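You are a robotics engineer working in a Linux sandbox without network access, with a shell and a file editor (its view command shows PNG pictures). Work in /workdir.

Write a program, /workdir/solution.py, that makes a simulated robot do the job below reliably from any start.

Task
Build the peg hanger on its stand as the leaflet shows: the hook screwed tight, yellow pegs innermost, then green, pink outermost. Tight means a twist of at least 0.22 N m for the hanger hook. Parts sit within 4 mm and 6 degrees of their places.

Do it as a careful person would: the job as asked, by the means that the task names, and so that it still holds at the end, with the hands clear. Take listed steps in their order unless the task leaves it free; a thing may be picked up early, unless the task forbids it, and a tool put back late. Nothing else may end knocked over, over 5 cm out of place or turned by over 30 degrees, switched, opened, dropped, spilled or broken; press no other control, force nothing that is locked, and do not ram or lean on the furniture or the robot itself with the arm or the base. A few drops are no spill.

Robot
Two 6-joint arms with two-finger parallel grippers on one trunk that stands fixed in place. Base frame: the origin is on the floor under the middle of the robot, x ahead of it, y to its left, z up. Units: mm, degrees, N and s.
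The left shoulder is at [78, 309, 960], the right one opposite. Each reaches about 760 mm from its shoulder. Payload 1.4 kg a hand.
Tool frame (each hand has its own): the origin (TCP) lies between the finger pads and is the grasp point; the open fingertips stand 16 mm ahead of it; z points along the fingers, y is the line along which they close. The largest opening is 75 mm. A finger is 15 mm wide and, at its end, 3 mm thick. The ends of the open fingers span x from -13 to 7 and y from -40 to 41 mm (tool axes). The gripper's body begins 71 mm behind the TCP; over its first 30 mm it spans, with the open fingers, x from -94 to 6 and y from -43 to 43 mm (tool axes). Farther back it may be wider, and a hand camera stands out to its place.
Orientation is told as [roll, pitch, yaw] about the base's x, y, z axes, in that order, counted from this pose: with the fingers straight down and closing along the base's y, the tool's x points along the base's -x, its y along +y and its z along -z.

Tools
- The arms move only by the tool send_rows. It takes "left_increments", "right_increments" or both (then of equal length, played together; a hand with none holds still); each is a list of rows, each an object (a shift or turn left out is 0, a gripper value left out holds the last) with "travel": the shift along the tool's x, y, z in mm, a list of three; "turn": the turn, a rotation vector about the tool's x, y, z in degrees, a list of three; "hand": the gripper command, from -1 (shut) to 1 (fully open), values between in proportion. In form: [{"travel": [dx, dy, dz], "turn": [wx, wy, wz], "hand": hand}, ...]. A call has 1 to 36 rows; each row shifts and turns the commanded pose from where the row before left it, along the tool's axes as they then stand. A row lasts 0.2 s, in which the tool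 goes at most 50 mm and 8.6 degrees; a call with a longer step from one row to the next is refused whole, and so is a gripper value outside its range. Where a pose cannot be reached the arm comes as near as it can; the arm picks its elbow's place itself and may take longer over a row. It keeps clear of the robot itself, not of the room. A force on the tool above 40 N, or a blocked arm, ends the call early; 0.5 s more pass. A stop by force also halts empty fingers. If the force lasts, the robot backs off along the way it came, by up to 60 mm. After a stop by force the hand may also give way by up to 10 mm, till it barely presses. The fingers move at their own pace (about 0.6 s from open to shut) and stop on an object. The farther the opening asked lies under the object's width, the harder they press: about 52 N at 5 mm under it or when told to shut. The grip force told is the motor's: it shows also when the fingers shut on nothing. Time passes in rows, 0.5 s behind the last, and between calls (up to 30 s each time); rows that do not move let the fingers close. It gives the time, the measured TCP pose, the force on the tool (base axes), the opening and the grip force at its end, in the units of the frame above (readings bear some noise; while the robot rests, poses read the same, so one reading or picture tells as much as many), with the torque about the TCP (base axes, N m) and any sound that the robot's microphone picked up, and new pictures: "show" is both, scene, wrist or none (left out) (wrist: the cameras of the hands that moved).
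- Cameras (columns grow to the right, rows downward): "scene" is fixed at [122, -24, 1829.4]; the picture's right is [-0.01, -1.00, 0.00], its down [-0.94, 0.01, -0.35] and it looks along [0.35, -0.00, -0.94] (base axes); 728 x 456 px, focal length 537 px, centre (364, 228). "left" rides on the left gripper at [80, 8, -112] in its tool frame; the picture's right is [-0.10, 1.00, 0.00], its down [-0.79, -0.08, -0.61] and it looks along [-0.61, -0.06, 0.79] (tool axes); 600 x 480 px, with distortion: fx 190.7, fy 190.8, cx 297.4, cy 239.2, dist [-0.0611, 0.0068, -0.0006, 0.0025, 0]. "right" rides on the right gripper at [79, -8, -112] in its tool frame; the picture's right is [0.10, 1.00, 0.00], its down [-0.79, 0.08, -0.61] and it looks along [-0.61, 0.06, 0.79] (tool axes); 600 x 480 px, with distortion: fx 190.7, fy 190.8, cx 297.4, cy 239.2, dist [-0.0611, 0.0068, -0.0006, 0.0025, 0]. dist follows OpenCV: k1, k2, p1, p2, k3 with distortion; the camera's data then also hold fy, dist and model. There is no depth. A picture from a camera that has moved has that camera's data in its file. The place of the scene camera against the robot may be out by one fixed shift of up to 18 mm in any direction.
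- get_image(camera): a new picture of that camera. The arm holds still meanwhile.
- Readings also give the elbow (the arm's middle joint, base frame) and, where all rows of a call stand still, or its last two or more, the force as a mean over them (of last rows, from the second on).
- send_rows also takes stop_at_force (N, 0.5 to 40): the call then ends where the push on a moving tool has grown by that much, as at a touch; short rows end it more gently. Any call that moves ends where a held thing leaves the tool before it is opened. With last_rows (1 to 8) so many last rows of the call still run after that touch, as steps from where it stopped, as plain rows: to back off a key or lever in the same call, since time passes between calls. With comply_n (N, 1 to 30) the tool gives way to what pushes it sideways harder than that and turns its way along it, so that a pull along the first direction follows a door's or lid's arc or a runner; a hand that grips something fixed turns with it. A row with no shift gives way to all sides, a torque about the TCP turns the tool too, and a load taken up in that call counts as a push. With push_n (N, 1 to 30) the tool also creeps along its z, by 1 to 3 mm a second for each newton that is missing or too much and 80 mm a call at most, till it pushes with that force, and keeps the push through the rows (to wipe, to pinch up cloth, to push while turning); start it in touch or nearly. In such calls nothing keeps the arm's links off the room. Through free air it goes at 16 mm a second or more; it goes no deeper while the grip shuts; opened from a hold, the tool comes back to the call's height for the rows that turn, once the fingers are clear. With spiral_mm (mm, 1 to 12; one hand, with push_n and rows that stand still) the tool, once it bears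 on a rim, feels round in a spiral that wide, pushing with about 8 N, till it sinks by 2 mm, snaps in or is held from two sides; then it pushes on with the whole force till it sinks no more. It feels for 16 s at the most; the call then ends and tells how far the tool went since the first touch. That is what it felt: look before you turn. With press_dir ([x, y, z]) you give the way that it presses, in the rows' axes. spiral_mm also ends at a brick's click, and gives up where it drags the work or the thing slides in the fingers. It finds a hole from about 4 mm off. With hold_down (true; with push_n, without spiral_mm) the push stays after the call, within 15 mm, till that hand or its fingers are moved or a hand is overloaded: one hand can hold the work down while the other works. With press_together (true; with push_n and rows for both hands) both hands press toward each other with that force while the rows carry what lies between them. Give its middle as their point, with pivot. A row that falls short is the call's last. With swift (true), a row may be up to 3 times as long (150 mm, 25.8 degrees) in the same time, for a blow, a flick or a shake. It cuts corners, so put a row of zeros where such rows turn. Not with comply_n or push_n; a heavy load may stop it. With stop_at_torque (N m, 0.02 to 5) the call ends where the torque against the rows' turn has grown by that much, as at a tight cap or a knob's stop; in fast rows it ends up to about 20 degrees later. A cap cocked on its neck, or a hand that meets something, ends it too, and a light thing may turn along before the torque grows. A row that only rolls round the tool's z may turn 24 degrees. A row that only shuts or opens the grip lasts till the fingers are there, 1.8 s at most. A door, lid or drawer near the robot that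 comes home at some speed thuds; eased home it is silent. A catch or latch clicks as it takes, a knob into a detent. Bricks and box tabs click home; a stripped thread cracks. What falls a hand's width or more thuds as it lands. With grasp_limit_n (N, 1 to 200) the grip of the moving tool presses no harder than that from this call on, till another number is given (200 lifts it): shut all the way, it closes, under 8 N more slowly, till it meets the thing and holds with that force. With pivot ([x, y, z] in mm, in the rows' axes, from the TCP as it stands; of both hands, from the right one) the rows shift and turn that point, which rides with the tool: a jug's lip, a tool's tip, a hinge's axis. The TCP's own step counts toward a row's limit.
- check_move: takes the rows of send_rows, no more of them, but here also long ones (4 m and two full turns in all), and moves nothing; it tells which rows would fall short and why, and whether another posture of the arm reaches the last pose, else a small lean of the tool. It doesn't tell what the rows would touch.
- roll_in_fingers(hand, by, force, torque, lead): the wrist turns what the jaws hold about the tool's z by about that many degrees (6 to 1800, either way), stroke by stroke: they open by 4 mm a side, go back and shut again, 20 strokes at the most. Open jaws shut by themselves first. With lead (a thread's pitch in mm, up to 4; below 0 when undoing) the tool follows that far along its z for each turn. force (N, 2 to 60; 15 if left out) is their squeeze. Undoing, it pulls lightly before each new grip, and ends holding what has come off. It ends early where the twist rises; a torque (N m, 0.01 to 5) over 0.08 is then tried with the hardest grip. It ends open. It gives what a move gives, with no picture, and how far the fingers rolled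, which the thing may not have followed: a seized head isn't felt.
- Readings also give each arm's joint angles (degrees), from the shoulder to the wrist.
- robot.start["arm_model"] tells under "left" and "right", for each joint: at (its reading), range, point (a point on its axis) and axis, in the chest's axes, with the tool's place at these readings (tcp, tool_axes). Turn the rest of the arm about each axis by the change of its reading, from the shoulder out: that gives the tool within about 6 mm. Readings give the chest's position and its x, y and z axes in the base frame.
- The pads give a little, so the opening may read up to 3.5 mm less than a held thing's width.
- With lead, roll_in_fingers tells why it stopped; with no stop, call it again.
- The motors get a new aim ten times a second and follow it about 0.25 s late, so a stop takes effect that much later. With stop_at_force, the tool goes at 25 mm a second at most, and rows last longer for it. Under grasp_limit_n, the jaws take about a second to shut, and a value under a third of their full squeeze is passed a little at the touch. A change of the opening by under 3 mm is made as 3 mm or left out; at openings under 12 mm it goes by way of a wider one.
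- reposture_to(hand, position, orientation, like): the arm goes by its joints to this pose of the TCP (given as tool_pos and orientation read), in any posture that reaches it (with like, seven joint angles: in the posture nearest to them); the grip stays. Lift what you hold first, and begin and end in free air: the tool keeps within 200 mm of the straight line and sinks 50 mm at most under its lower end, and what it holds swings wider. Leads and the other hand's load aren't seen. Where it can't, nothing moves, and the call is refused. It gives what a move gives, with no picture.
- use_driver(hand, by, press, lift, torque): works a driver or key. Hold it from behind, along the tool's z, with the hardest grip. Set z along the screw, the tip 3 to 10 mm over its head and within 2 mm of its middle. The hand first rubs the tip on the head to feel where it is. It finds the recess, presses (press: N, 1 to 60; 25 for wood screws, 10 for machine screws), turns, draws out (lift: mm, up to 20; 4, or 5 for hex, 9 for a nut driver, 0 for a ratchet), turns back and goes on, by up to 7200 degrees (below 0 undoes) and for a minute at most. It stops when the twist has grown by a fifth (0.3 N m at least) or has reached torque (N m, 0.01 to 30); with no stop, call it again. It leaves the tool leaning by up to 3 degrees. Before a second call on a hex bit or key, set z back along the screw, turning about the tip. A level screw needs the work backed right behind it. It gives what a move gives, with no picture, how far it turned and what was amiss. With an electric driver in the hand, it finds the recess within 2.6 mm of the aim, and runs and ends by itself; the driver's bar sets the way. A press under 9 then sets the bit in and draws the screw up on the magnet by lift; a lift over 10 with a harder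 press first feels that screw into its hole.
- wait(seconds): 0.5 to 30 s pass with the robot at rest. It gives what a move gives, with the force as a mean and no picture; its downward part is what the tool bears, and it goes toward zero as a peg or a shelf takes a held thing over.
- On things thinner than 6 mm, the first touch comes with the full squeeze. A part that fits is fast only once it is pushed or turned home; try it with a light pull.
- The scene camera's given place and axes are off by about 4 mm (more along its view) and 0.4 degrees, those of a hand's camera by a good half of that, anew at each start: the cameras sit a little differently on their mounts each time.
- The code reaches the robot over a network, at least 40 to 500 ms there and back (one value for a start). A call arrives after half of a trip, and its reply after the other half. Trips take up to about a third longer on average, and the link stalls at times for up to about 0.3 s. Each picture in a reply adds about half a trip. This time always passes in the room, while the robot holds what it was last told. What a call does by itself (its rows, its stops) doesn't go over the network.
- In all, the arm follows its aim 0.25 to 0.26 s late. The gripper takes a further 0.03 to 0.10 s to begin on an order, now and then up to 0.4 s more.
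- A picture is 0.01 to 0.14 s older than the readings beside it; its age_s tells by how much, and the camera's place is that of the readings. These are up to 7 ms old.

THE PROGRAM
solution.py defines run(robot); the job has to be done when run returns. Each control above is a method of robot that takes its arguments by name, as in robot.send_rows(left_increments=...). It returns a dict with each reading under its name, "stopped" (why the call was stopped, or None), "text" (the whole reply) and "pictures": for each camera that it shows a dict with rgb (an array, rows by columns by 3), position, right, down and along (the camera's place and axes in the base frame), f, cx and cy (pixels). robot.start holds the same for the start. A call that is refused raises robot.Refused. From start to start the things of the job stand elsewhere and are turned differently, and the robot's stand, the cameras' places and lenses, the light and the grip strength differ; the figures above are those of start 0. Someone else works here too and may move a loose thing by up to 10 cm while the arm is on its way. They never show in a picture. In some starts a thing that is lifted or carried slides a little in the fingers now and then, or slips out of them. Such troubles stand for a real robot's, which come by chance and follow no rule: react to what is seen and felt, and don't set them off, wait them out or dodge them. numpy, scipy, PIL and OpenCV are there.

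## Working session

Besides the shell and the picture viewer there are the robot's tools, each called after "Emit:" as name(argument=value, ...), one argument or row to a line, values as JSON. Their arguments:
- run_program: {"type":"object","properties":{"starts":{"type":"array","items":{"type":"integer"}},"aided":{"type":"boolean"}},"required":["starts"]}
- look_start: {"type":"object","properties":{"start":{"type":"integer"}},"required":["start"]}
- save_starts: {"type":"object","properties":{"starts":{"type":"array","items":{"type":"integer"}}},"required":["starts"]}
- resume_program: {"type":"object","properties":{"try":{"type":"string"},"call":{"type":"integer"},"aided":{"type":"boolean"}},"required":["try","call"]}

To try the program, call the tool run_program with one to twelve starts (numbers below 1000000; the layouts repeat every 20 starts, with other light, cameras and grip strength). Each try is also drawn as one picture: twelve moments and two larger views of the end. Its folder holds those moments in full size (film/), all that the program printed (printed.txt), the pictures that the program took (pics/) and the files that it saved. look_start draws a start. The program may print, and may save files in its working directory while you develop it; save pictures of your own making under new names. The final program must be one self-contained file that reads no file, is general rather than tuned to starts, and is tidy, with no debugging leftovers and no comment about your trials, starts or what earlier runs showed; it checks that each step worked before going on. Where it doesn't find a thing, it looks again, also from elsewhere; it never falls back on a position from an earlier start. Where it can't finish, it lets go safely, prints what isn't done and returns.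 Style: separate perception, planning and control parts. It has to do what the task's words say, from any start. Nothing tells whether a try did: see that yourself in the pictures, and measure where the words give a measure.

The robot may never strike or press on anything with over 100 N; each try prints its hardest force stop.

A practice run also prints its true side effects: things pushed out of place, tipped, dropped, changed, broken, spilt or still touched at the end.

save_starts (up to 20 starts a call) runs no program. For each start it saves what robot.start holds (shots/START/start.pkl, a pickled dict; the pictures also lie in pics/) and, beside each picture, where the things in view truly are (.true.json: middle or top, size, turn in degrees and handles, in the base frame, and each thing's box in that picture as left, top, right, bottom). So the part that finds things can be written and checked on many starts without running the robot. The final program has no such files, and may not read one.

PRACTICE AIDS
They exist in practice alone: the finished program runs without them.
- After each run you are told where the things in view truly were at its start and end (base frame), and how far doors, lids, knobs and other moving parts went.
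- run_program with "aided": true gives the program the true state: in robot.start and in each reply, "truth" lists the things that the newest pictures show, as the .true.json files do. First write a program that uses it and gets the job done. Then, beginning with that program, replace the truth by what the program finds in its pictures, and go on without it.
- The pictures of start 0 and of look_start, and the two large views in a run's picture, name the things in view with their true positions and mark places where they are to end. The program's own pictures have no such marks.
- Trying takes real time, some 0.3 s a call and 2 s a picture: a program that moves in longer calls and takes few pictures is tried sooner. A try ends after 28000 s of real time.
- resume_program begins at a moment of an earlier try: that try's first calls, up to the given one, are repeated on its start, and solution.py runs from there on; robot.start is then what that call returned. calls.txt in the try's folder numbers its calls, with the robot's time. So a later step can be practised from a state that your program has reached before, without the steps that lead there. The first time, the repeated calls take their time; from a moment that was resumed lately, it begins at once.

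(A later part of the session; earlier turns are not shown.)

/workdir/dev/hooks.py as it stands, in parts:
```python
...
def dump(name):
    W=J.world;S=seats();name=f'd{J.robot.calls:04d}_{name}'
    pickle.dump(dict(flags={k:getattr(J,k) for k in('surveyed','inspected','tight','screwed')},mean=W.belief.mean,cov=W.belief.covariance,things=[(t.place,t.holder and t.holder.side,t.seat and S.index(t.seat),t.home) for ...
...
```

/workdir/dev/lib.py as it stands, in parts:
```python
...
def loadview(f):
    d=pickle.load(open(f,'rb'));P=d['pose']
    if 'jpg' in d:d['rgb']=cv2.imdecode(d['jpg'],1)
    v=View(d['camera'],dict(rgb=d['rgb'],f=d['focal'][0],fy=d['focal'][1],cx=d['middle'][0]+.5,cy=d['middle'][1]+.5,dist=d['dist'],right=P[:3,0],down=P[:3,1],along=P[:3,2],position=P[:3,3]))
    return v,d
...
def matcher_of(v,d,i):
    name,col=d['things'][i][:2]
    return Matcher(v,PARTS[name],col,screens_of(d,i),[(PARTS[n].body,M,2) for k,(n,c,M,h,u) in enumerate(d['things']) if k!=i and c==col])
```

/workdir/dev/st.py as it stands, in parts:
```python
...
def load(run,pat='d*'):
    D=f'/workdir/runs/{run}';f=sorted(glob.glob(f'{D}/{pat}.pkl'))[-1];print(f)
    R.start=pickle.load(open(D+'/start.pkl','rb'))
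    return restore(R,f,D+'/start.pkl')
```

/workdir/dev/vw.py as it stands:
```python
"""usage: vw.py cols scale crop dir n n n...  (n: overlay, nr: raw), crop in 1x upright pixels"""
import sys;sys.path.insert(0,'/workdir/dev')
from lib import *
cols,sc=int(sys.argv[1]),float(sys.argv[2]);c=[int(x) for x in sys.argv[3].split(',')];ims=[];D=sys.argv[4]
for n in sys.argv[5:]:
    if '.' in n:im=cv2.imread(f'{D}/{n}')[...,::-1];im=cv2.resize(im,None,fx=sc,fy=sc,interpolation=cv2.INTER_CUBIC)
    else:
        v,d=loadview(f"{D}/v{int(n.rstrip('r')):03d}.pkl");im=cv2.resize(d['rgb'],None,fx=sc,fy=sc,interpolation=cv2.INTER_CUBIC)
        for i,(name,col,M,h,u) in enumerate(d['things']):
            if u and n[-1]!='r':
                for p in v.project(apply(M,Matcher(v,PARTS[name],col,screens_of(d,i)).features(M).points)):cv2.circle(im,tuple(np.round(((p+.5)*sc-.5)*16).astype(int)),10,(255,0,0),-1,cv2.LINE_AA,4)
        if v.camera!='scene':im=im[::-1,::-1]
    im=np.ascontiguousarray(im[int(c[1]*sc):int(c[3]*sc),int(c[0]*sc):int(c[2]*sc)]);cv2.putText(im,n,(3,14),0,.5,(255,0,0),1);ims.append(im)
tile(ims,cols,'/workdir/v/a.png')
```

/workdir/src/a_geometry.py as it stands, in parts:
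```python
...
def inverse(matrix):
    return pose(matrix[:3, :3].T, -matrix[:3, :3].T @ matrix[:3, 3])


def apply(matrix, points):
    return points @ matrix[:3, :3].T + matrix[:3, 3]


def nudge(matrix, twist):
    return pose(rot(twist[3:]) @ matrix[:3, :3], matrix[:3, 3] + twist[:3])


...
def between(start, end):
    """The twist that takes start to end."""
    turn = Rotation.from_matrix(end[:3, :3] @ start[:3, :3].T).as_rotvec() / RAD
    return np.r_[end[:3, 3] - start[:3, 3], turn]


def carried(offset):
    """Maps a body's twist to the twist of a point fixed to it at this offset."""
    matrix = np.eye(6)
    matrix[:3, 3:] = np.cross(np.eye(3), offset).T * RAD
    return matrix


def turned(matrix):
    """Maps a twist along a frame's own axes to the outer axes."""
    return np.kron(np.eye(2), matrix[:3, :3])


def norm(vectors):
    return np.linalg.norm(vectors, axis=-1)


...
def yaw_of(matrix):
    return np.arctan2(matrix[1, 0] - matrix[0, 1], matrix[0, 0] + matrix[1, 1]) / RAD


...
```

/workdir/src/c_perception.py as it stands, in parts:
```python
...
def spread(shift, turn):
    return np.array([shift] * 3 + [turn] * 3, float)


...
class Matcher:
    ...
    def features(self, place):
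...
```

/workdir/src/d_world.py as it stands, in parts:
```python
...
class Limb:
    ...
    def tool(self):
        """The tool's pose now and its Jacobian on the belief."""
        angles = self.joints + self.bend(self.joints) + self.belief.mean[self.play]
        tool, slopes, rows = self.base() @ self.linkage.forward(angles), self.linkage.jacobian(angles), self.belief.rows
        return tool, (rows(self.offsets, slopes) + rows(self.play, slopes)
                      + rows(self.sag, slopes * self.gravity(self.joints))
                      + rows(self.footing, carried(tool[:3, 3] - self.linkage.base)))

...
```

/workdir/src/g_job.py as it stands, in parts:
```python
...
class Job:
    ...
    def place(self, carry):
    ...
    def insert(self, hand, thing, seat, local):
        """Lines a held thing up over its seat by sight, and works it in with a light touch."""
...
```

```bash
cd /workdir; awk '/^\[377\]/,/^\[425\]/' runs/025_start44/log.txt | grep -v miss | cut -c1-170; n=$(awk '/^\[377\]/,/^\[425\]/' runs/025_start44/log.txt | grep -o '#[0-9]*' | head -1 | tr -d '#'); echo $n; python dev/vw.py 3 3 190,230,410,440 runs/025_start44 $((n+1)) $((n+2)) $((n+3))r $((n+4))r $((n+4)) $((n+8))r
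```

```text
[377] grip [-0.66 -0.31 -2.    0.41  0.16  0.54]
   see #55 | stand 0.85/0.3 2.8 X2 | hub 0.75/0.7 1.4 X4 | arm 0.81/0.6 0.8 X1 | arm 0.85/0.9 1.1 X3 | arm 0.86/0.9 0.7 X3
   see #56 | stand 0.85/0.3 0.9 X0 | hub 0.75/0.7 1.3 X3 | arm 0.75/0.6 0.2 X0 | arm 0.80/0.9 0.4 X1 | arm 0.85/0.9 0.1 X1
[391] hover [-0.42 -0.47 28.33] [-0.53  0.35  0.02]
   see #57 | stand 0.81/0.4 0.7 X6 | hub 0.77/0.7 1.1 X3 | arm 0.65/0.5 0.2 X1 | arm 0.77/0.9 0.8 X5 | arm 0.86/0.9 0.3 X1
[395] sink 0 [-1.25  0.55  9.36] [-0.12  0.56  0.03] [-0.23  0.24 -0.46 -0.37  0.14  0.07]
   see #58 | stand 0.85/0.5 0.8 X8 | hub 0.71/0.7 1.4 X5 | arm 0.71/0.6 6.1 X359 | arm 0.74/0.9 1.1 X3 | arm 0.80/0.9 0.6 X2
[399] sink 0 [ 0.29  1.71 12.29] [-1.47  4.67  0.09] [ 0.42 -0.31 -1.07 -0.8   0.29 -0.52]
   see #59 | stand 0.84/0.4 1.7 X11 | hub 0.74/0.8 1.2 X4 | arm 0.78/0.6 4.1 X43 | arm 0.76/0.9 0.6 X4 | arm 0.82/0.9 0.5 X2
[403] sink 1 [ 4.07  1.28 16.08] [-1.91  1.72  0.99] [-0.17 -0.07 -0.73 -0.9  -0.08 -0.24]
   see #60 | stand 0.81/0.4 1.1 X5 | hub 0.69/0.8 1.1 X3 | arm 0.79/0.3 4.1 X87 | arm 0.80/0.9 1.5 X6 | arm 0.81/0.9 0.6 X1
[406] sink 2 [ 4.15  1.26 13.24] [-0.46  1.    0.44] [ 0.05 -0.29 -0.93 -0.93  0.05 -0.4 ]
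   see #61 | stand 0.85/0.4 1.1 X5 | hub 0.65/0.8 1.0 X2 | arm 0.89/0.3 0.7 X1 | arm 0.76/0.9 1.9 X15 | arm 0.75/0.9 0.5 X3
[409] sink 2 [ 4.33  1.22 13.26] [ 0.73 -0.15  0.72] [-0.38 -0.47 -0.1  -0.91 -0.7  -0.51]
   see #62 | stand 0.80/0.4 1.7 X5 | hub 0.66/0.8 1.1 X2 | arm 0.68/0.4 1.8 X16 | arm 0.77/0.9 2.7 X11 | arm 0.77/0.9 0.5 X7
[412] sink 3 [ 4.24  1.2  13.06] [0.47 0.45 0.76] [-0.55 -0.93  0.81 -0.55 -1.18 -0.71]
   see #63 | stand 0.81/0.4 0.8 X4 | hub 0.60/0.8 1.3 X7 | arm 0.75/0.3 3.4 X64 | arm 0.81/0.9 1.3 X47 | arm 0.78/0.9 1.1 X7
[415] sink 4 [ 3.9   0.88 10.13] [ 0.97 -0.63  0.35] [-0.2  -0.32 -0.68 -1.15 -0.46 -0.58]
   see #64 | stand 0.83/0.4 1.0 X5 | hub 0.62/0.8 0.6 X1 | arm 0.82/0.3 0.7 X0 | arm 0.81/0.9 0.9 X44 | arm 0.81/0.9 1.4 X6
[418] sink 4 [ 3.84  0.88 10.33] [ 0.83 -0.69  0.41] [-0.06 -0.48 -0.65 -1.16 -0.52 -0.76]
   see #65 | stand 0.82/0.4 1.0 X3 | hub 0.63/0.8 0.9 X3 | arm 0.70/0.4 1.3 X5 | arm 0.72/0.9 0.8 X17 | arm 0.70/0.9 1.0 X1
[421] sink 5 [4.53 1.16 9.6 ] [ 0.67 -0.57  0.59] [ 0.6  -1.38 -0.06 -0.9  -0.8  -1.5 ]
[421] SETBACK the blue arm does not go in
[421] DUMP d0171_put_the_arms_into_the_hub_6 call 171 real 227 cpu 29
[425] PLAN blue arm right -6.29 19.90 [609.62  71.82 893.71] [ 560.   -520.    759.48] False [ 0.68 -0.02 -0.74]
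55
```

View /workdir/v/a.png

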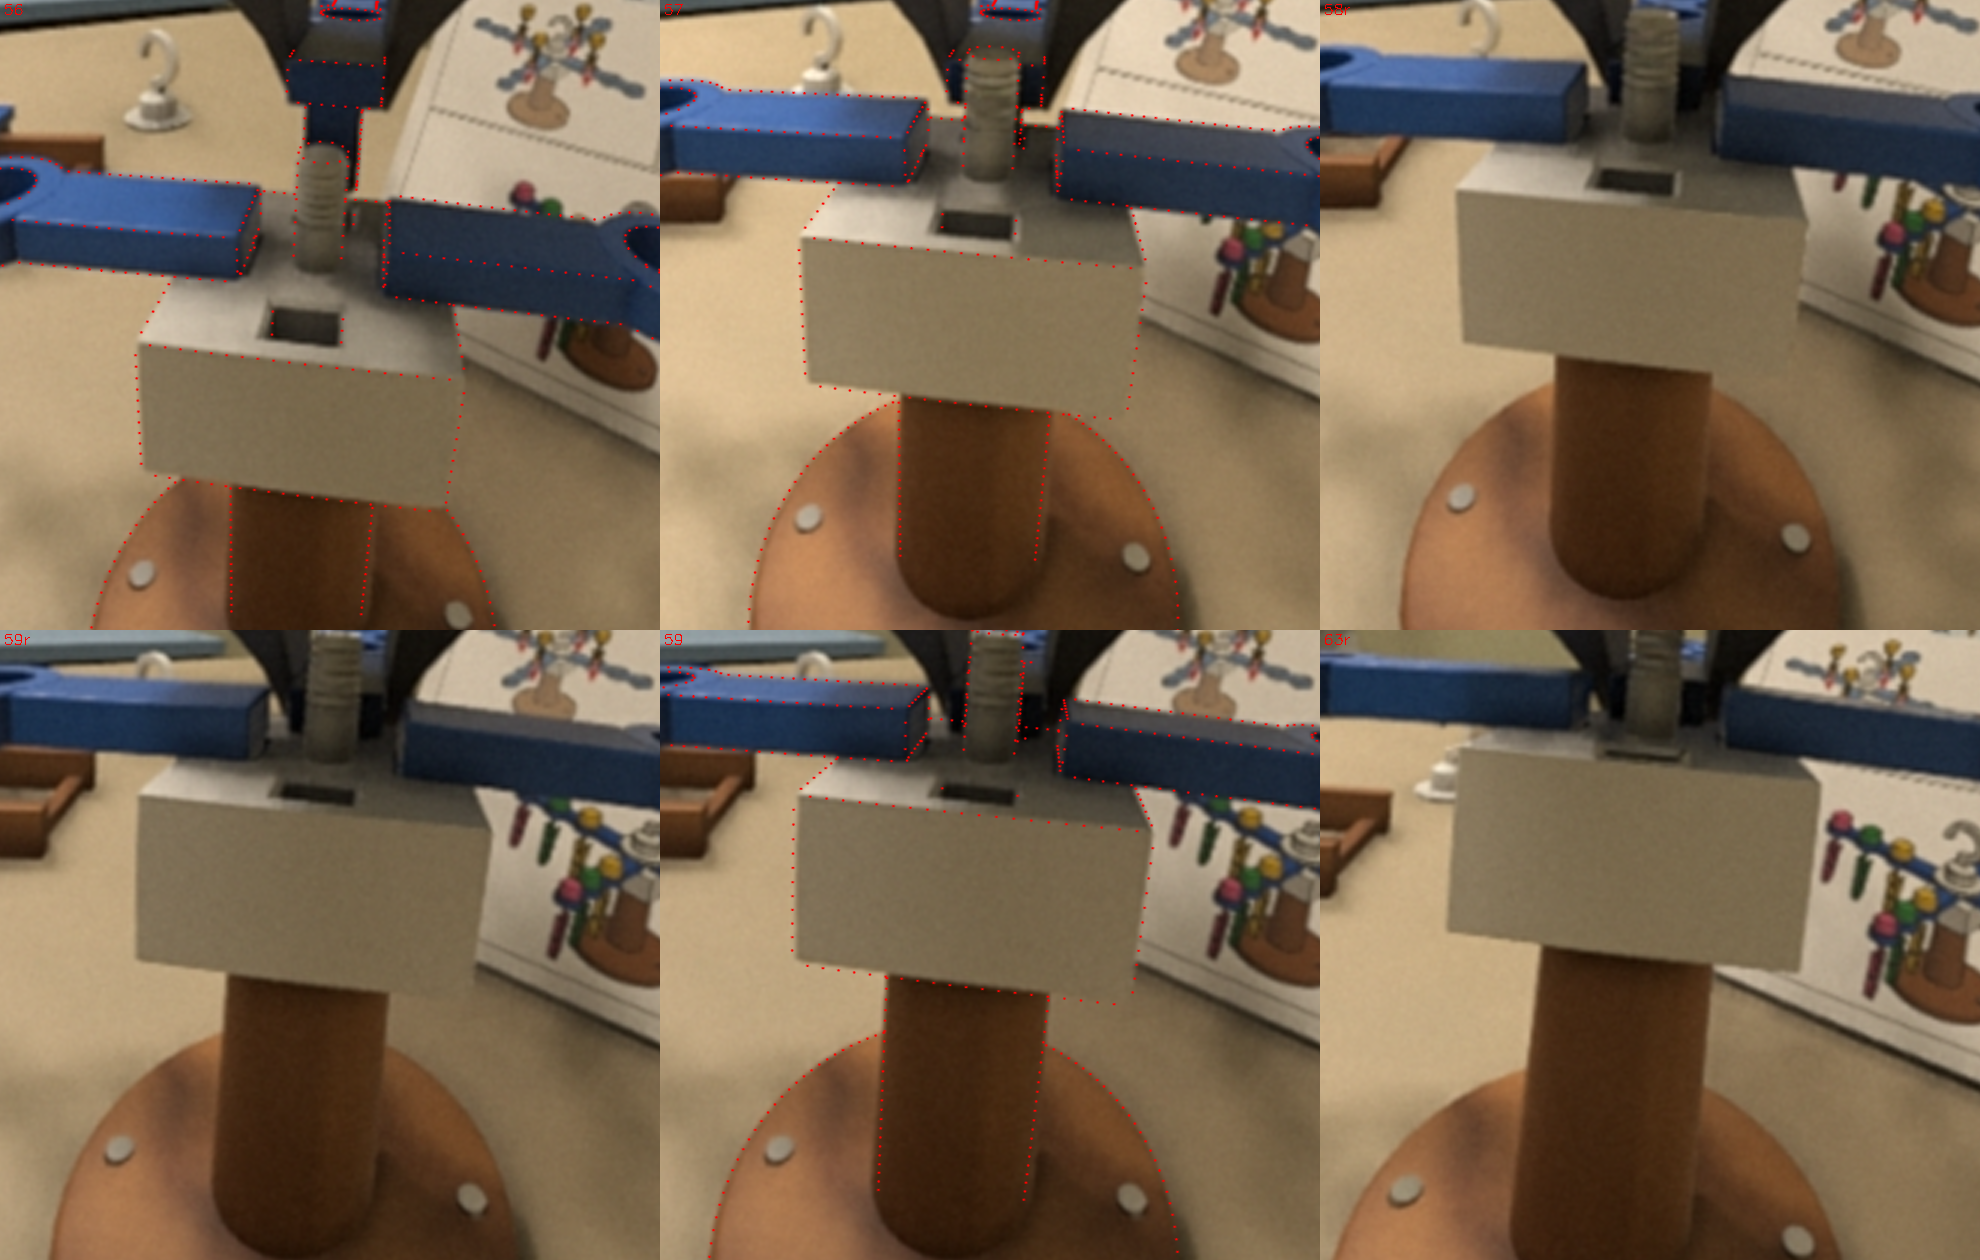

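```bash
cd /workdir; python dev/vw.py 5 4 250,150,350,300 runs/025_start44 56r 57r 58r 59r 63r 56 57 58 59 63; python - <<'E'
import sys;sys.path.insert(0,'/workdir/dev')
from lib import *
for n in range(55,66):
    d=pickle.load(open(f'/workdir/runs/025_start44/v{n:03d}.pkl','rb'))
    hub=[t[2] for t in d['things'] if t[0]=='hub'][0];arm=[t[2] for t in d['things'] if t[3]][0];tool=d['tools']['right'][0]
    H=hub@at(yaw=round((45-yaw_of(hub))/90)*90)
    g=inverse(arm)@tool
    print(n,'tip in hub',apply(inverse(H)@tool,16*Z),'tool in arm',g[:3,3],g[:3,2],'fingertip in arm',apply(g,16*Z),d['tools']['right'][1])
E
```

```text
55 tip in hub [40.98 -0.12 52.28] tool in arm [-55.17  -0.33  -3.83] [ 0.64  0.01 -0.77] fingertip in arm [-44.88  -0.17 -16.09] 19.2
56 tip in hub [42.82 -0.64 48.73] tool in arm [-55.2   -0.36  -3.97] [ 0.64  0.01 -0.77] fingertip in arm [-44.9   -0.21 -16.22] 19.2
57 tip in hub [42.01  0.21 29.94] tool in arm [-55.16  -0.47  -3.87] [ 0.64  0.01 -0.76] fingertip in arm [-44.85  -0.29 -16.11] 19.2
58 tip in hub [42.34  0.09 22.8 ] tool in arm [-57.41  -1.42 -13.04] [ 0.7  -0.01 -0.71] fingertip in arm [-46.22  -1.53 -24.48] 19.2
59 tip in hub [42.37 -0.09 24.89] tool in arm [-61.47  -1.66 -16.23] [ 0.73 -0.   -0.68] fingertip in arm [-49.79  -1.73 -27.16] 19.2
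60 tip in hub [42.78 -0.46 25.64] tool in arm [-61.52  -1.71 -13.59] [ 0.75 -0.01 -0.66] fingertip in arm [-49.47  -1.85 -24.11] 18.9
61 tip in hub [42.67 -0.6  26.96] tool in arm [-61.66  -1.82 -12.88] [ 0.75 -0.01 -0.66] fingertip in arm [-49.62  -2.04 -23.41] 18.9
62 tip in hub [42.51 -0.77 27.24] tool in arm [-61.91  -1.89 -12.3 ] [ 0.76 -0.02 -0.65] fingertip in arm [-49.76  -2.17 -22.71] 18.9
63 tip in hub [42.72 -1.14 27.49] tool in arm [-61.33  -1.83  -9.74] [ 0.77 -0.02 -0.64] fingertip in arm [-49.01  -2.11 -19.95] 18.9
64 tip in hub [42.16 -1.11 27.89] tool in arm [-61.84  -1.84  -9.53] [ 0.77 -0.02 -0.64] fingertip in arm [-49.52  -2.13 -19.73] 18.9
65 tip in hub [42.62 -0.64 27.52] tool in arm [-62.13  -1.76  -9.13] [ 0.77 -0.02 -0.64] fingertip in arm [-49.78  -2.   -19.29] 18.9
```

View /workdir/v/a.png

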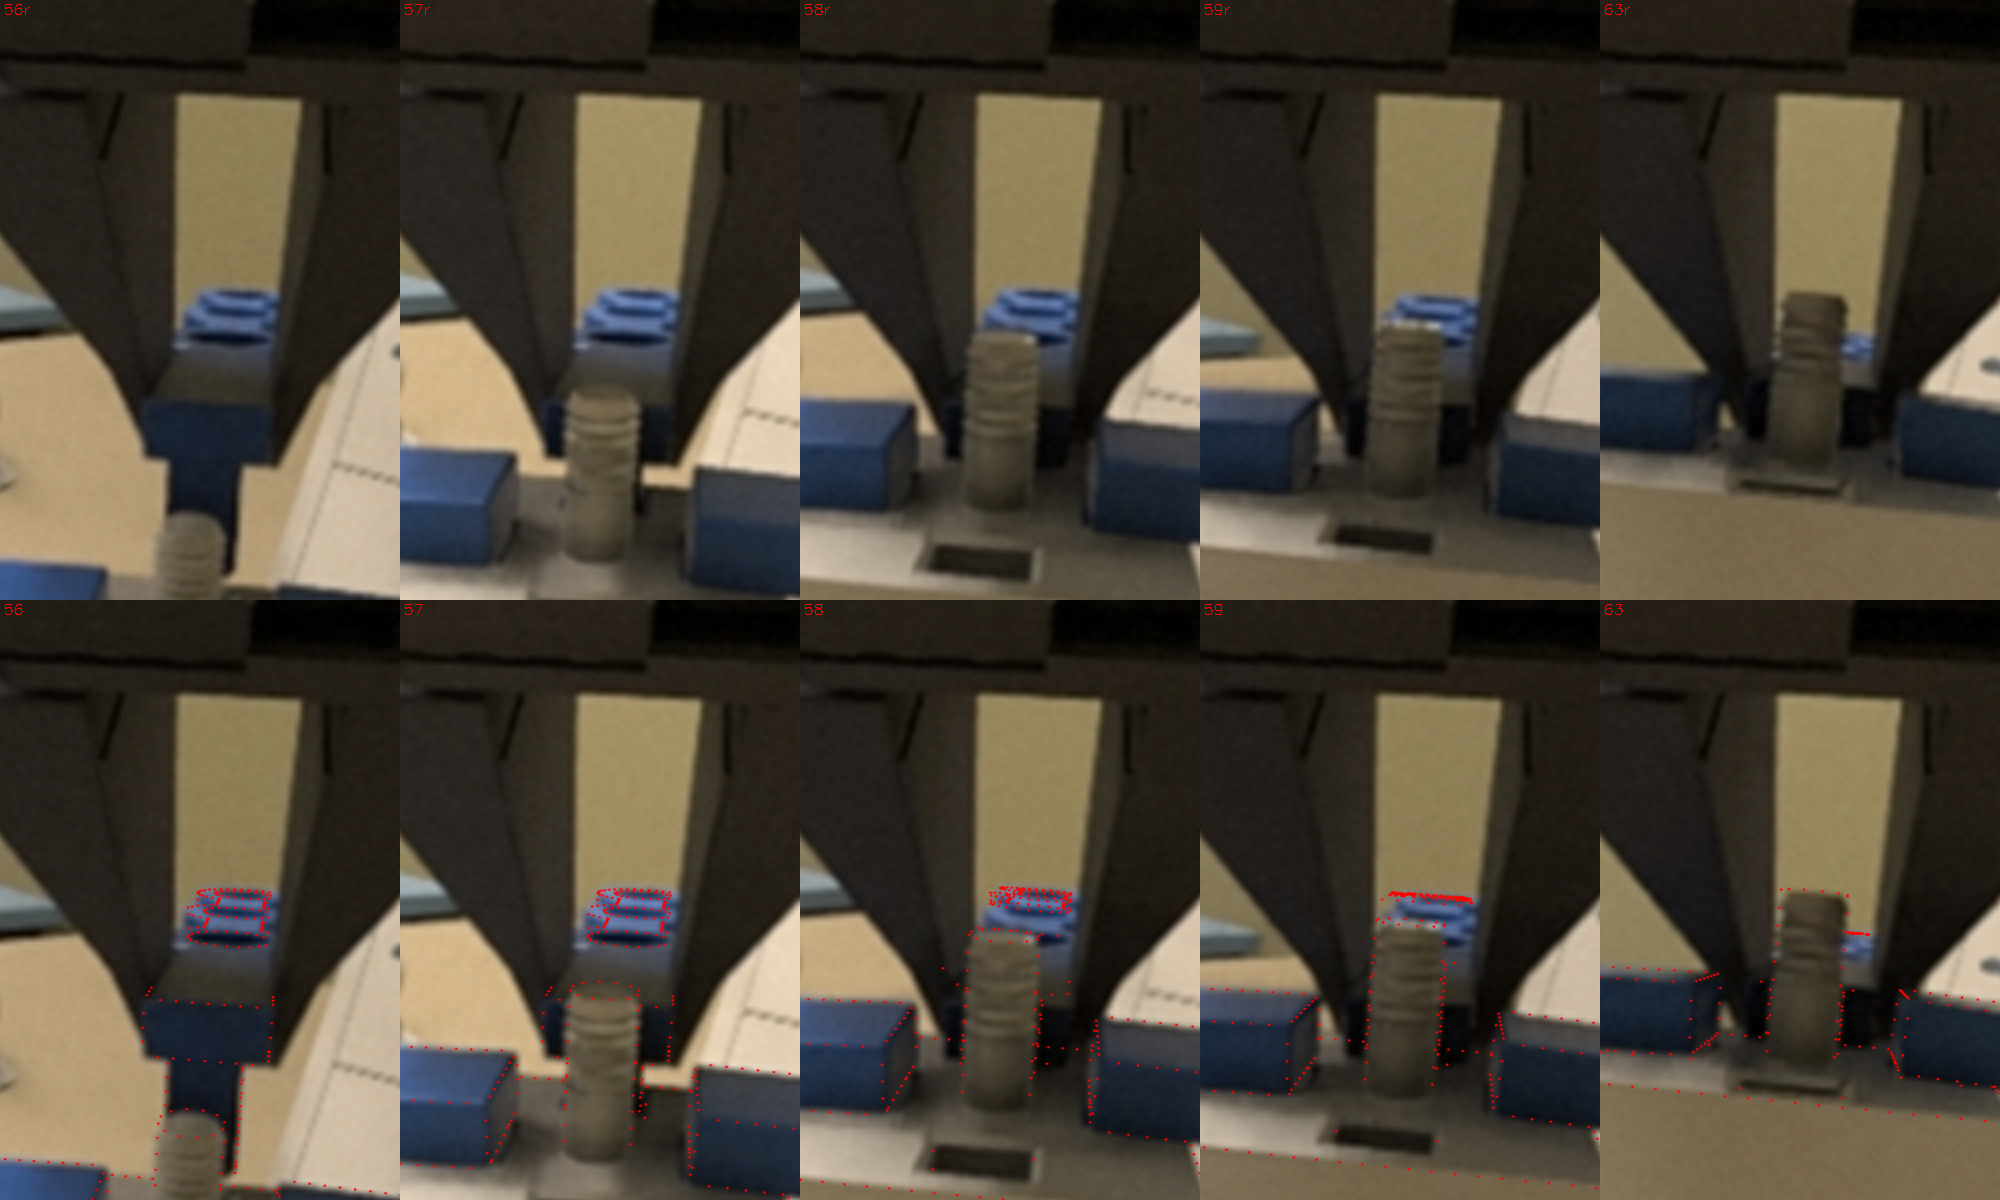

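```bash
cd /workdir; cat > dev/s1.py <<'E'
"""held views: grip history"""
import sys,glob;sys.path.insert(0,'/workdir/dev')
from lib import *
out=[]
for D in sorted(glob.glob('/workdir/runs/025_*')):
    last=None
    for f in sorted(glob.glob(D+'/v*.pkl')):
        d=pickle.load(open(f,'rb'));i=[i for i,t in enumerate(d['things']) if t[3]]
        if not i or d['camera']=='scene':last=None;continue
        i=i[0];g=inverse(d['tools'][d['camera']][0])@d['things'][i][2];name=d['things'][i][0]
        if last is None:first=g;k=0;jumped=False
        else:
            k+=1;j=between(inverse(last),inverse(g))
            if k>1 and(norm(j[:3])>1.5 or norm(j[3:])>2) and not jumped:
                print(D[-11:],f[-8:],name,k,j);jumped=True;out.append((f,i,name,last,k,True))
        if not jumped and k>0:out.append((f,i,name,g,k,False))
        last=g
pickle.dump(out,open('/workdir/dev/held.pkl','wb'));print(len(out),collections.Counter(o[2] for o in out))
E
python dev/s1.py
```

```text
025_start43 v023.pkl arm 2 [-1.84 -0.19  6.04  0.05 -7.38 -0.26]
025_start43 v047.pkl arm 10 [-0.15 -0.09  0.03 -0.54 -2.5  -0.51]
025_start44 v058.pkl arm 4 [-2.25 -0.94 -9.17 -1.92 -4.27  0.51]
025_start44 v073.pkl arm 3 [-2.43 -0.5  -7.45  0.45 -3.29  0.55]
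025_start44 v092.pkl arm 6 [ -4.42  -1.14 -10.99   0.13   3.05  -0.17]
025_start44 v107.pkl arm 4 [-2.53 -0.9  -8.12 -1.41 -3.89  0.21]
025_start44 v129.pkl arm 9 [-4.34 -1.08 -9.56 -0.75  4.13 -0.45]
025_start44 v168.pkl arm 2 [ 0.32 -0.38  2.3   0.05 -7.6  -0.9 ]
025_start44 v190.pkl arm 6 [-1.97 -0.36 -3.88 -3.08 -1.85  0.51]
025_start44 v204.pkl arm 3 [  6.3   -0.04 -10.82   1.12   4.83  -0.03]
025_start44 v227.pkl arm 11 [ 5.69 -2.22  0.   -1.18  0.01  2.24]
349 Counter({'arm': 167, 'peg': 138, 'hub': 26, 'hook': 18})
```

```bash
cd /workdir; cat > dev/s2.py <<'E'
import sys,glob;sys.path.insert(0,'/workdir/dev')
from lib import *
H=pickle.load(open('/workdir/dev/held.pkl','rb'));rng=np.random.default_rng(1)
def cov(tool,place,s):
    root=carried(place[:3,3]-apply(tool,10*Z))@turned(tool)*s;return root@root.T
E0=np.diag(spread(.7,.7)**2)
sel=[h for h in H if h[5]]+[H[i] for i in rng.permutation(len(H))[:70] if not H[i][5]]
for f,i,name,g,k,j in sel:
    v,d=loadview(f);m=matcher_of(v,d,i);tool=d['tools'][d['camera']][0];P=tool@g
    n=m.fit(P,E0)
    if not n:continue
    o=f'{f[-16:]} {name:4s} {k} {"J" if j else " "} n {n.quality:.2f}/{n.seen:.1f} w{m.features(n.pose).weights.sum():4.0f}'
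    for s in((3.5,1,3.5,2.5,9,2.5),(.7,.3,.7,1,8,1)):
        ws=[w for w in(m.fit(P,E0+cov(tool,P,s)) for _ in range(3)) if w];w=max(ws,key=lambda w:w.quality);b=between(inverse(P)@tool,inverse(w.pose)@tool)
        o+=f' | {w.quality-n.quality:+.2f}/{w.seen:.1f} {norm(b[:3]):4.1f} {norm(b[3:]):4.1f}'
    o+='  slips'
    for sl in((0,0,0,0,3,0),(0,0,0,0,-7,0),(1.5,0,1.5,0,0,0),(0,0,4,0,0,0)):
        Q=tool@nudge(at(z=10),np.array(sl,float))@at(z=-10)@g;q=m.fit(Q,E0)
        o+=f' {q.quality-n.quality:+.2f}' if q else '   -  '
    if j or n.quality<.72:print(o,flush=True)
E
python dev/s2.py
```

```text
start43/v023.pkl arm  2 J n 0.67/0.9 w 150 | +0.25/0.9  6.3  7.3 | +0.03/0.8  1.2  1.5  slips -0.12 -0.21 +0.02 -0.00
start43/v047.pkl arm  10 J n 0.87/0.8 w 341 | +0.01/0.8  0.2  2.7 | +0.01/0.8  0.2  2.6  slips +0.01 +0.01 +0.01 +0.02
start44/v058.pkl arm  4 J n 0.55/0.5 w  73 | +0.18/0.6 10.0  4.6 | +0.14/0.5  2.4  1.8  slips -0.12 -0.29 +0.12 +0.11
start44/v073.pkl arm  3 J n 0.60/0.5 w  83 | +0.16/0.6 10.0  4.0 | +0.08/0.5  0.5  0.6  slips -0.09 -0.42 +0.08 +0.00
start44/v092.pkl arm  6 J n 0.53/0.3 w  48 | +0.01/0.3  1.1  0.1 | +0.01/0.3  0.4  0.1  slips -0.10 -0.23 +0.00 -0.02
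start44/v107.pkl arm  4 J n 0.57/0.5 w  86 | +0.15/0.6 13.7  7.1 | +0.03/0.6  4.9  3.1  slips -0.08 -0.38 +0.00 +0.01
start44/v129.pkl arm  9 J n 0.40/0.3 w  48 | +0.47/0.7 11.3  4.1 | -0.05/0.3  0.4  1.6  slips -0.07 +0.02 -0.02 +0.07
start44/v168.pkl arm  2 J n 0.74/0.6 w 104 | +0.21/0.6  2.8  7.7 | +0.20/0.7  2.5  7.6  slips -0.03 -0.38 -0.02 -0.10
start44/v190.pkl arm  6 J n 0.58/0.6 w  95 | +0.19/0.7 13.6  6.4 | +0.06/0.6  3.8  2.1  slips -0.04 -0.37 -0.05 +0.00
start44/v204.pkl arm  3 J n 0.51/0.4 w  53 | +0.22/0.6 11.3  5.9 | -0.05/0.4  0.2  0.7  slips -0.08 -0.10 -0.06 +0.07
start44/v227.pkl arm  11 J n 0.60/0.3 w  32 | +0.06/0.3  0.9  0.8 | +0.04/0.3  0.5  0.6  slips -0.36 -0.27 -0.12 +0.15
start44/v091.pkl arm  5   n 0.57/0.3 w  48 | -0.03/0.3  1.4  1.5 | -0.03/0.3  0.2  0.1  slips -0.22 -0.34 +0.00 +0.01
start45/v178.pkl peg  1   n 0.72/0.9 w 175 | +0.01/0.9  0.4  0.5 | +0.01/0.9  0.3  0.3  slips -0.02 -0.06 -0.00 +0.01
start45/v202.pkl peg  4   n 0.70/0.8 w 136 | +0.01/0.8  0.7  0.8 | +0.01/0.8  0.3  0.5  slips -0.03 -0.01 +0.01 +0.01
start45/v074.pkl hook 3   n 0.70/0.9 w 234 | +0.01/0.9  0.3  0.8 | +0.01/0.9  0.2  0.6  slips -0.02 -0.07 +0.01 -0.01
start42/v061.pkl arm  6   n 0.69/0.4 w  57 | +0.09/0.5 14.1  7.2 | +0.01/0.4  0.3  0.1  slips -0.08 -0.42 +0.01 +0.05
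start45/v116.pkl peg  3   n 0.64/0.8 w 163 | +0.02/0.8  0.2  0.6 | +0.01/0.8  0.6  0.4  slips +0.00 -0.00 -0.00 -0.01
start44/v089.pkl arm  3   n 0.44/0.3 w  50 | +0.09/0.3  0.4  0.6 | -0.02/0.3  0.2  0.1  slips -0.05 -0.06 -0.01 +0.13
start45/v216.pkl peg  6   n 0.72/0.8 w 128 | +0.04/0.8  0.4  1.8 | +0.04/0.7  0.4  1.0  slips +0.03 -0.13 +0.02 -0.01
start40/v237.pkl peg  1   n 0.71/0.9 w 165 | -0.00/0.9  0.8  1.1 | -0.01/0.9  0.4  0.3  slips -0.02 -0.03 -0.01 +0.01
start45/v115.pkl peg  2   n 0.67/0.9 w 179 | +0.01/0.9  1.5  0.6 | +0.01/0.9  0.8  0.4  slips +0.01 -0.03 +0.01 -0.00
start45/v136.pkl peg  4   n 0.62/0.8 w 135 | -0.00/0.8  0.2  0.4 | +0.00/0.8  0.2  0.2  slips -0.04 -0.13 -0.00 -0.01
```

```bash
cd /workdir; for r in 40 45 42; do echo == $r; grep -v -e miss -e DUMP -e 'JUDGE.*peg' runs/025_start$r/log.txt | grep -B2 -e 'SETBACK the.*was' -e 'SETBACK.*moved' -e 'SETBACK.*longer' | cut -c1-190 | grep -v '^--'| head -32; done;  for r in 40 45; do grep -B7 'SETBACK stopped' runs/025_start$r/log.txt | cut -c1-190; done
```

```text
== 40
   see #122 | stand - | rack 0.80/0.8 0.5 X1 | peg - | peg 0.89/0.3 0.8 X2 | peg 0.97/0.2 0.4 X2
   see peg 0.86/0.3 1.2 X7
[1179] SETBACK the yellow peg is not where it was
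   see #154 | rack 0.71/0.7 0.7 X1 | peg - | peg - | peg -
   see peg 0.48/0.4 8.5 X158
[1403] SETBACK the green peg is not where it was
   see #171 | stand 0.89/0.7 0.6 X0 | rack 0.93/0.4 0.5 X0 | peg 0.68/0.2 0.6 X6 | peg 0.55/0.2 1.1 X8 | peg 0.85/0.3 1.4 X43
[1564] pick [-1.4   1.88 -0.87 -0.15  0.37 -5.55] [-0.63  1.1   0.   -0.98  0.33 -8.48]
[1564] SETBACK the green peg has moved
   see #181 | stand 0.90/0.6 1.0 X0 | rack 0.97/0.5 0.8 X1 | peg - | peg 0.69/0.3 1.4 X7 | peg -
   see peg 0.90/0.3 1.5 X5
[1638] SETBACK the green peg is not where it was
   see #182 | stand 0.90/0.4 1.4 X2 | rack 0.97/0.5 0.8 X1 | peg - | peg 0.72/0.3 0.6 X9 | peg 0.75/0.2 1.5 X31
   see peg 0.89/0.2 1.5 X4
[1644] SETBACK the green peg is not where it was
   see #184 | stand - | rack 0.96/0.4 0.8 X0 | peg 0.74/0.2 0.6 X4 | peg 0.75/0.3 2.1 X9 | peg 0.78/0.3 0.5 X22
[1658] pick [ 0.73  1.81 -0.2   0.05 -0.29 -6.48] [-1.34  0.64  0.01 -0.24  0.04 -8.76]
[1658] SETBACK the green peg has moved
   see #185 | rack 0.86/0.9 0.7 X0 | peg - | peg - | peg 0.74/0.2 0.4 X2
   see peg 0.90/0.2 0.9 X6
[1670] SETBACK the green peg is not where it was
   see #186 | stand 0.92/0.7 0.8 X0 | rack 0.95/0.8 0.3 X1 | peg - | peg 0.76/0.2 0.8 X2 | peg 0.80/0.2 0.3 X2
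   see peg 0.90/0.2 1.2 X6
[1678] SETBACK the green peg is not where it was
== 45
   see #26 | stand 0.93/0.4 0.8 X3 | arm 0.52/0.8 1.2 X3 | arm 0.91/0.8 0.9 X3 | arm 0.91/0.8 1.2 X2
   see arm 0.16/0.4 9.4 X76 | arm 0.27/0.4 12.6 X157 | arm 0.36/0.5 17.8 X203
[180] SETBACK the blue arm is not where it was
   see #129 | stand 0.87/0.4 0.8 X0 | rack 0.92/0.9 0.4 X1 | peg - | peg - | peg 0.76/0.7 0.6 X2
   see peg 0.74/0.2 1.3 X4
[1300] SETBACK the yellow peg is not where it was
   see #148 | rack 0.73/0.7 1.8 X1 | peg - | peg 0.92/0.3 0.7 X10 | peg -
   see peg 0.55/0.4 10.1 X67
[1446] SETBACK the green peg is not where it was
   see #149 | rack 0.74/0.9 1.4 X1 | peg 0.41/0.5 14.3 X515 | peg 0.71/0.7 0.4 X1 | peg 0.82/0.2 0.4 X1
   see peg 0.84/0.2 0.3 X2
[1453] SETBACK the green peg is not where it was
== 42
   see #30 | stand 0.86/0.4 1.2 X2 | arm 0.53/0.8 0.4 X4 | hook 0.71/1.0 0.6 X7 | arm 0.88/0.7 1.5 X11
[201] pick [ 0.6  -2.25  0.91  0.12  0.03 -0.12] [ 0.44  0.3  -0.38  0.23 -0.06 -0.42]
[201] SETBACK the blue arm has moved
   see arm 0.65/0.3 1.5 X4
[209] JUDGE blue arm [ 4.98 -4.41  0.99] 1.28 False
[209] SETBACK the blue arm is not where it was
[258] INSPECT blue arm [False, False, False, False]
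   see arm 0.12/0.9 8.5 X52 | arm 0.05/0.9 2.6 X7 | arm 0.15/0.8 5.3 X44
[258] SETBACK the blue arm is no longer in its place
[1797] DUMP d0662_hang_the_pink_pegs_1 call 662 real 964 cpu 88
[1797] PLAN pink peg left -3.21 22.20 [ 454.11 -278.46  843.16] [639.04  99.6  875.45] True [ 0.43 -0.8  -0.41]
[1805]   miss right [-0.06 -0.23 -2.77 -0.27 -0.31  0.3 ] [-0.  0. -0.] [-55.   5.  95.  80.  90.   0.]
[1818]   miss left [ 2.4  -1.27 -0.7  -0.17 -0.52  0.81] [ 0.08 -0.12  0.71] [ 57.1   54.44  70.56 -10.78  97.51   7.27]
   see #208 | rack 0.80/0.8 0.8 X0 | peg 0.77/0.8 0.3 X2 | peg 0.73/0.3 0.8 X7 | peg 0.90/0.2 0.6 X9
[1818] pick [ 16.08 -18.04 -33.56  -0.15  -0.53   1.07] [-0.02 -0.04 -0.01  0.03  0.01  0.21]
[1821] TEXT left ['stops so far: 1, the hardest at 40 N', 'stopped in row 9 (left hand): the force on the tool passed its limit at 40 N (the readings are from after the stop); the commanded 
[1821] SETBACK stopped in row 9 (left hand): the force on the tool passed its limit at 40 N (the readings are from after the stop); the commanded pose is now the measured one
[1759] DUMP d0627_hang_the_pink_pegs_1 call 627 real 982 cpu 88
[1759] PLAN pink peg left -3.19 22.20 [ 453.49 -273.92  843.15] [629.2  110.46 876.09] True [ 0.63 -0.61 -0.48]
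[1768]   miss right [-0.17  0.42  1.97 -0.22 -0.03  0.2 ] [-0.01 -0.02  0.02] [-55.   5.  95.  80.  90.   0.]
[1782]   miss left [ 2.9  -0.9   2.88 -0.92 -0.46  0.42] [ 0.33 -0.19  0.83] [55.29 53.89 65.9  -5.62 84.79 -3.17]
   see #195 | rack 0.75/0.8 2.2 X1 | peg 0.86/0.7 0.8 X1 | peg 0.75/0.3 0.5 X1 | peg -
[1782] pick [ 12.38 -20.16 -32.17  -0.77  -0.56   0.24] [ 0.01 -0.04  0.02  0.04  0.   -0.06]
[1785] TEXT left ['stops so far: 1, the hardest at 40 N', 'stopped in row 9 (left hand): the force on the tool passed its limit at 40 N (the readings are from after the stop); the commanded 
[1785] SETBACK stopped in row 9 (left hand): the force on the tool passed its limit at 40 N (the readings are from after the stop); the commanded pose is now the measured one
```

```bash
cd /workdir; grep -A12 'SETBACK stopped' runs/025_start40/log.txt | cut -c1-190; grep 'TEXT.*stopped' runs/025_start40/log.txt | tail -1; awk '$1>=664 && $1<=669' runs/025_start40/calls.txt | cut -c1-300; sed -n '666,670p' runs/025_start40/calls.txt | cut -c1-300; python dev/fq.py 3 150,170,450,420 025_start45:26:arm 025_start42:30:arm
```

```text
[1821] SETBACK stopped in row 9 (left hand): the force on the tool passed its limit at 40 N (the readings are from after the stop); the commanded pose is now the measured one
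[1821] DUMP d0667_hang_the_pink_pegs_2 call 667 real 972 cpu 89
[1822] TEXT left ['stops so far: 1, the hardest at 40 N']
[1825] PLAN pink peg left -3.21 22.20 [ 454.12 -278.47  843.14] [639.05  99.62 875.44] True [ 0.43 -0.8  -0.41]
[1828]   miss left [ 1.13 -1.16  6.1  -0.71 -0.41  0.14] [ 1.17 -0.69  0.32] [ 57.18  54.47  70.46 -10.65  97.78   7.4 ]
   see #209 | rack 0.81/0.8 1.5 X1 | peg 0.75/0.8 0.1 X2 | peg 0.79/0.4 0.6 X5 | peg 0.86/0.3 0.5 X18
[1828] pick [ 16.91 -16.64 -26.56  -0.81  -0.53   0.39] [-0.05  0.01 -0.04 -0.04 -0.06  0.03]
[1832]   miss left [-0.47 -1.63 -0.11 -0.32 -0.09 -0.03] [ 1.38 -0.99  2.37] [ 56.8   63.26  61.42 -10.53  97.51   7.22]
   see #210 | rack 0.87/0.9 0.8 X1 | peg 0.79/0.8 0.6 X2 | peg 0.71/0.4 0.3 X2 | peg 0.30/0.5 0.9 X14
[1832] pick [-0.46 -2.43  1.07 -0.37 -0.16  0.01] [-0.03 -0.05 -0.03 -0.01 -0.07  0.  ]
[1836]   miss left [-0.35  0.27 -0.22 -0.1   0.   -0.09] [ 1.14 -1.43  2.16] [ 56.8   63.27  61.34 -10.44  97.47   7.19]
   see #211 | rack 0.88/0.9 2.1 X1 | peg 0.75/0.8 0.7 X3 | peg 0.73/0.4 0.3 X2 | peg 0.22/0.6 0.3 X5
[1836] pick [-1.52 -1.14  0.58 -0.09 -0.01 -0.15] [-0.02 -0.13 -0.02  0.04 -0.08  0.04]
[1821] TEXT left ['stops so far: 1, the hardest at 40 N', 'stopped in row 9 (left hand): the force on the tool passed its limit at 40 N (the readings are from after the stop); the commanded pose is now the measured one']
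664 1813.2 s send_rows
665 1818.4 s send_rows
666 1818.4 s get_image
667 1820.8 s send_rows
668 1822.4 s send_rows
669 1825.3 s send_rows
666 1818.4 s get_image
667 1820.8 s send_rows
668 1822.4 s send_rows
669 1825.3 s send_rows
670 1827.8 s send_rows
025_start45:26:arm 0.51 mask 1.0 [-0.03  0.45  0.36  0.18  0.53  0.05]
025_start42:30:arm 0.53 mask 1.0 [-0.39  0.34  0.25 -0.11  0.23 -0.51]
```

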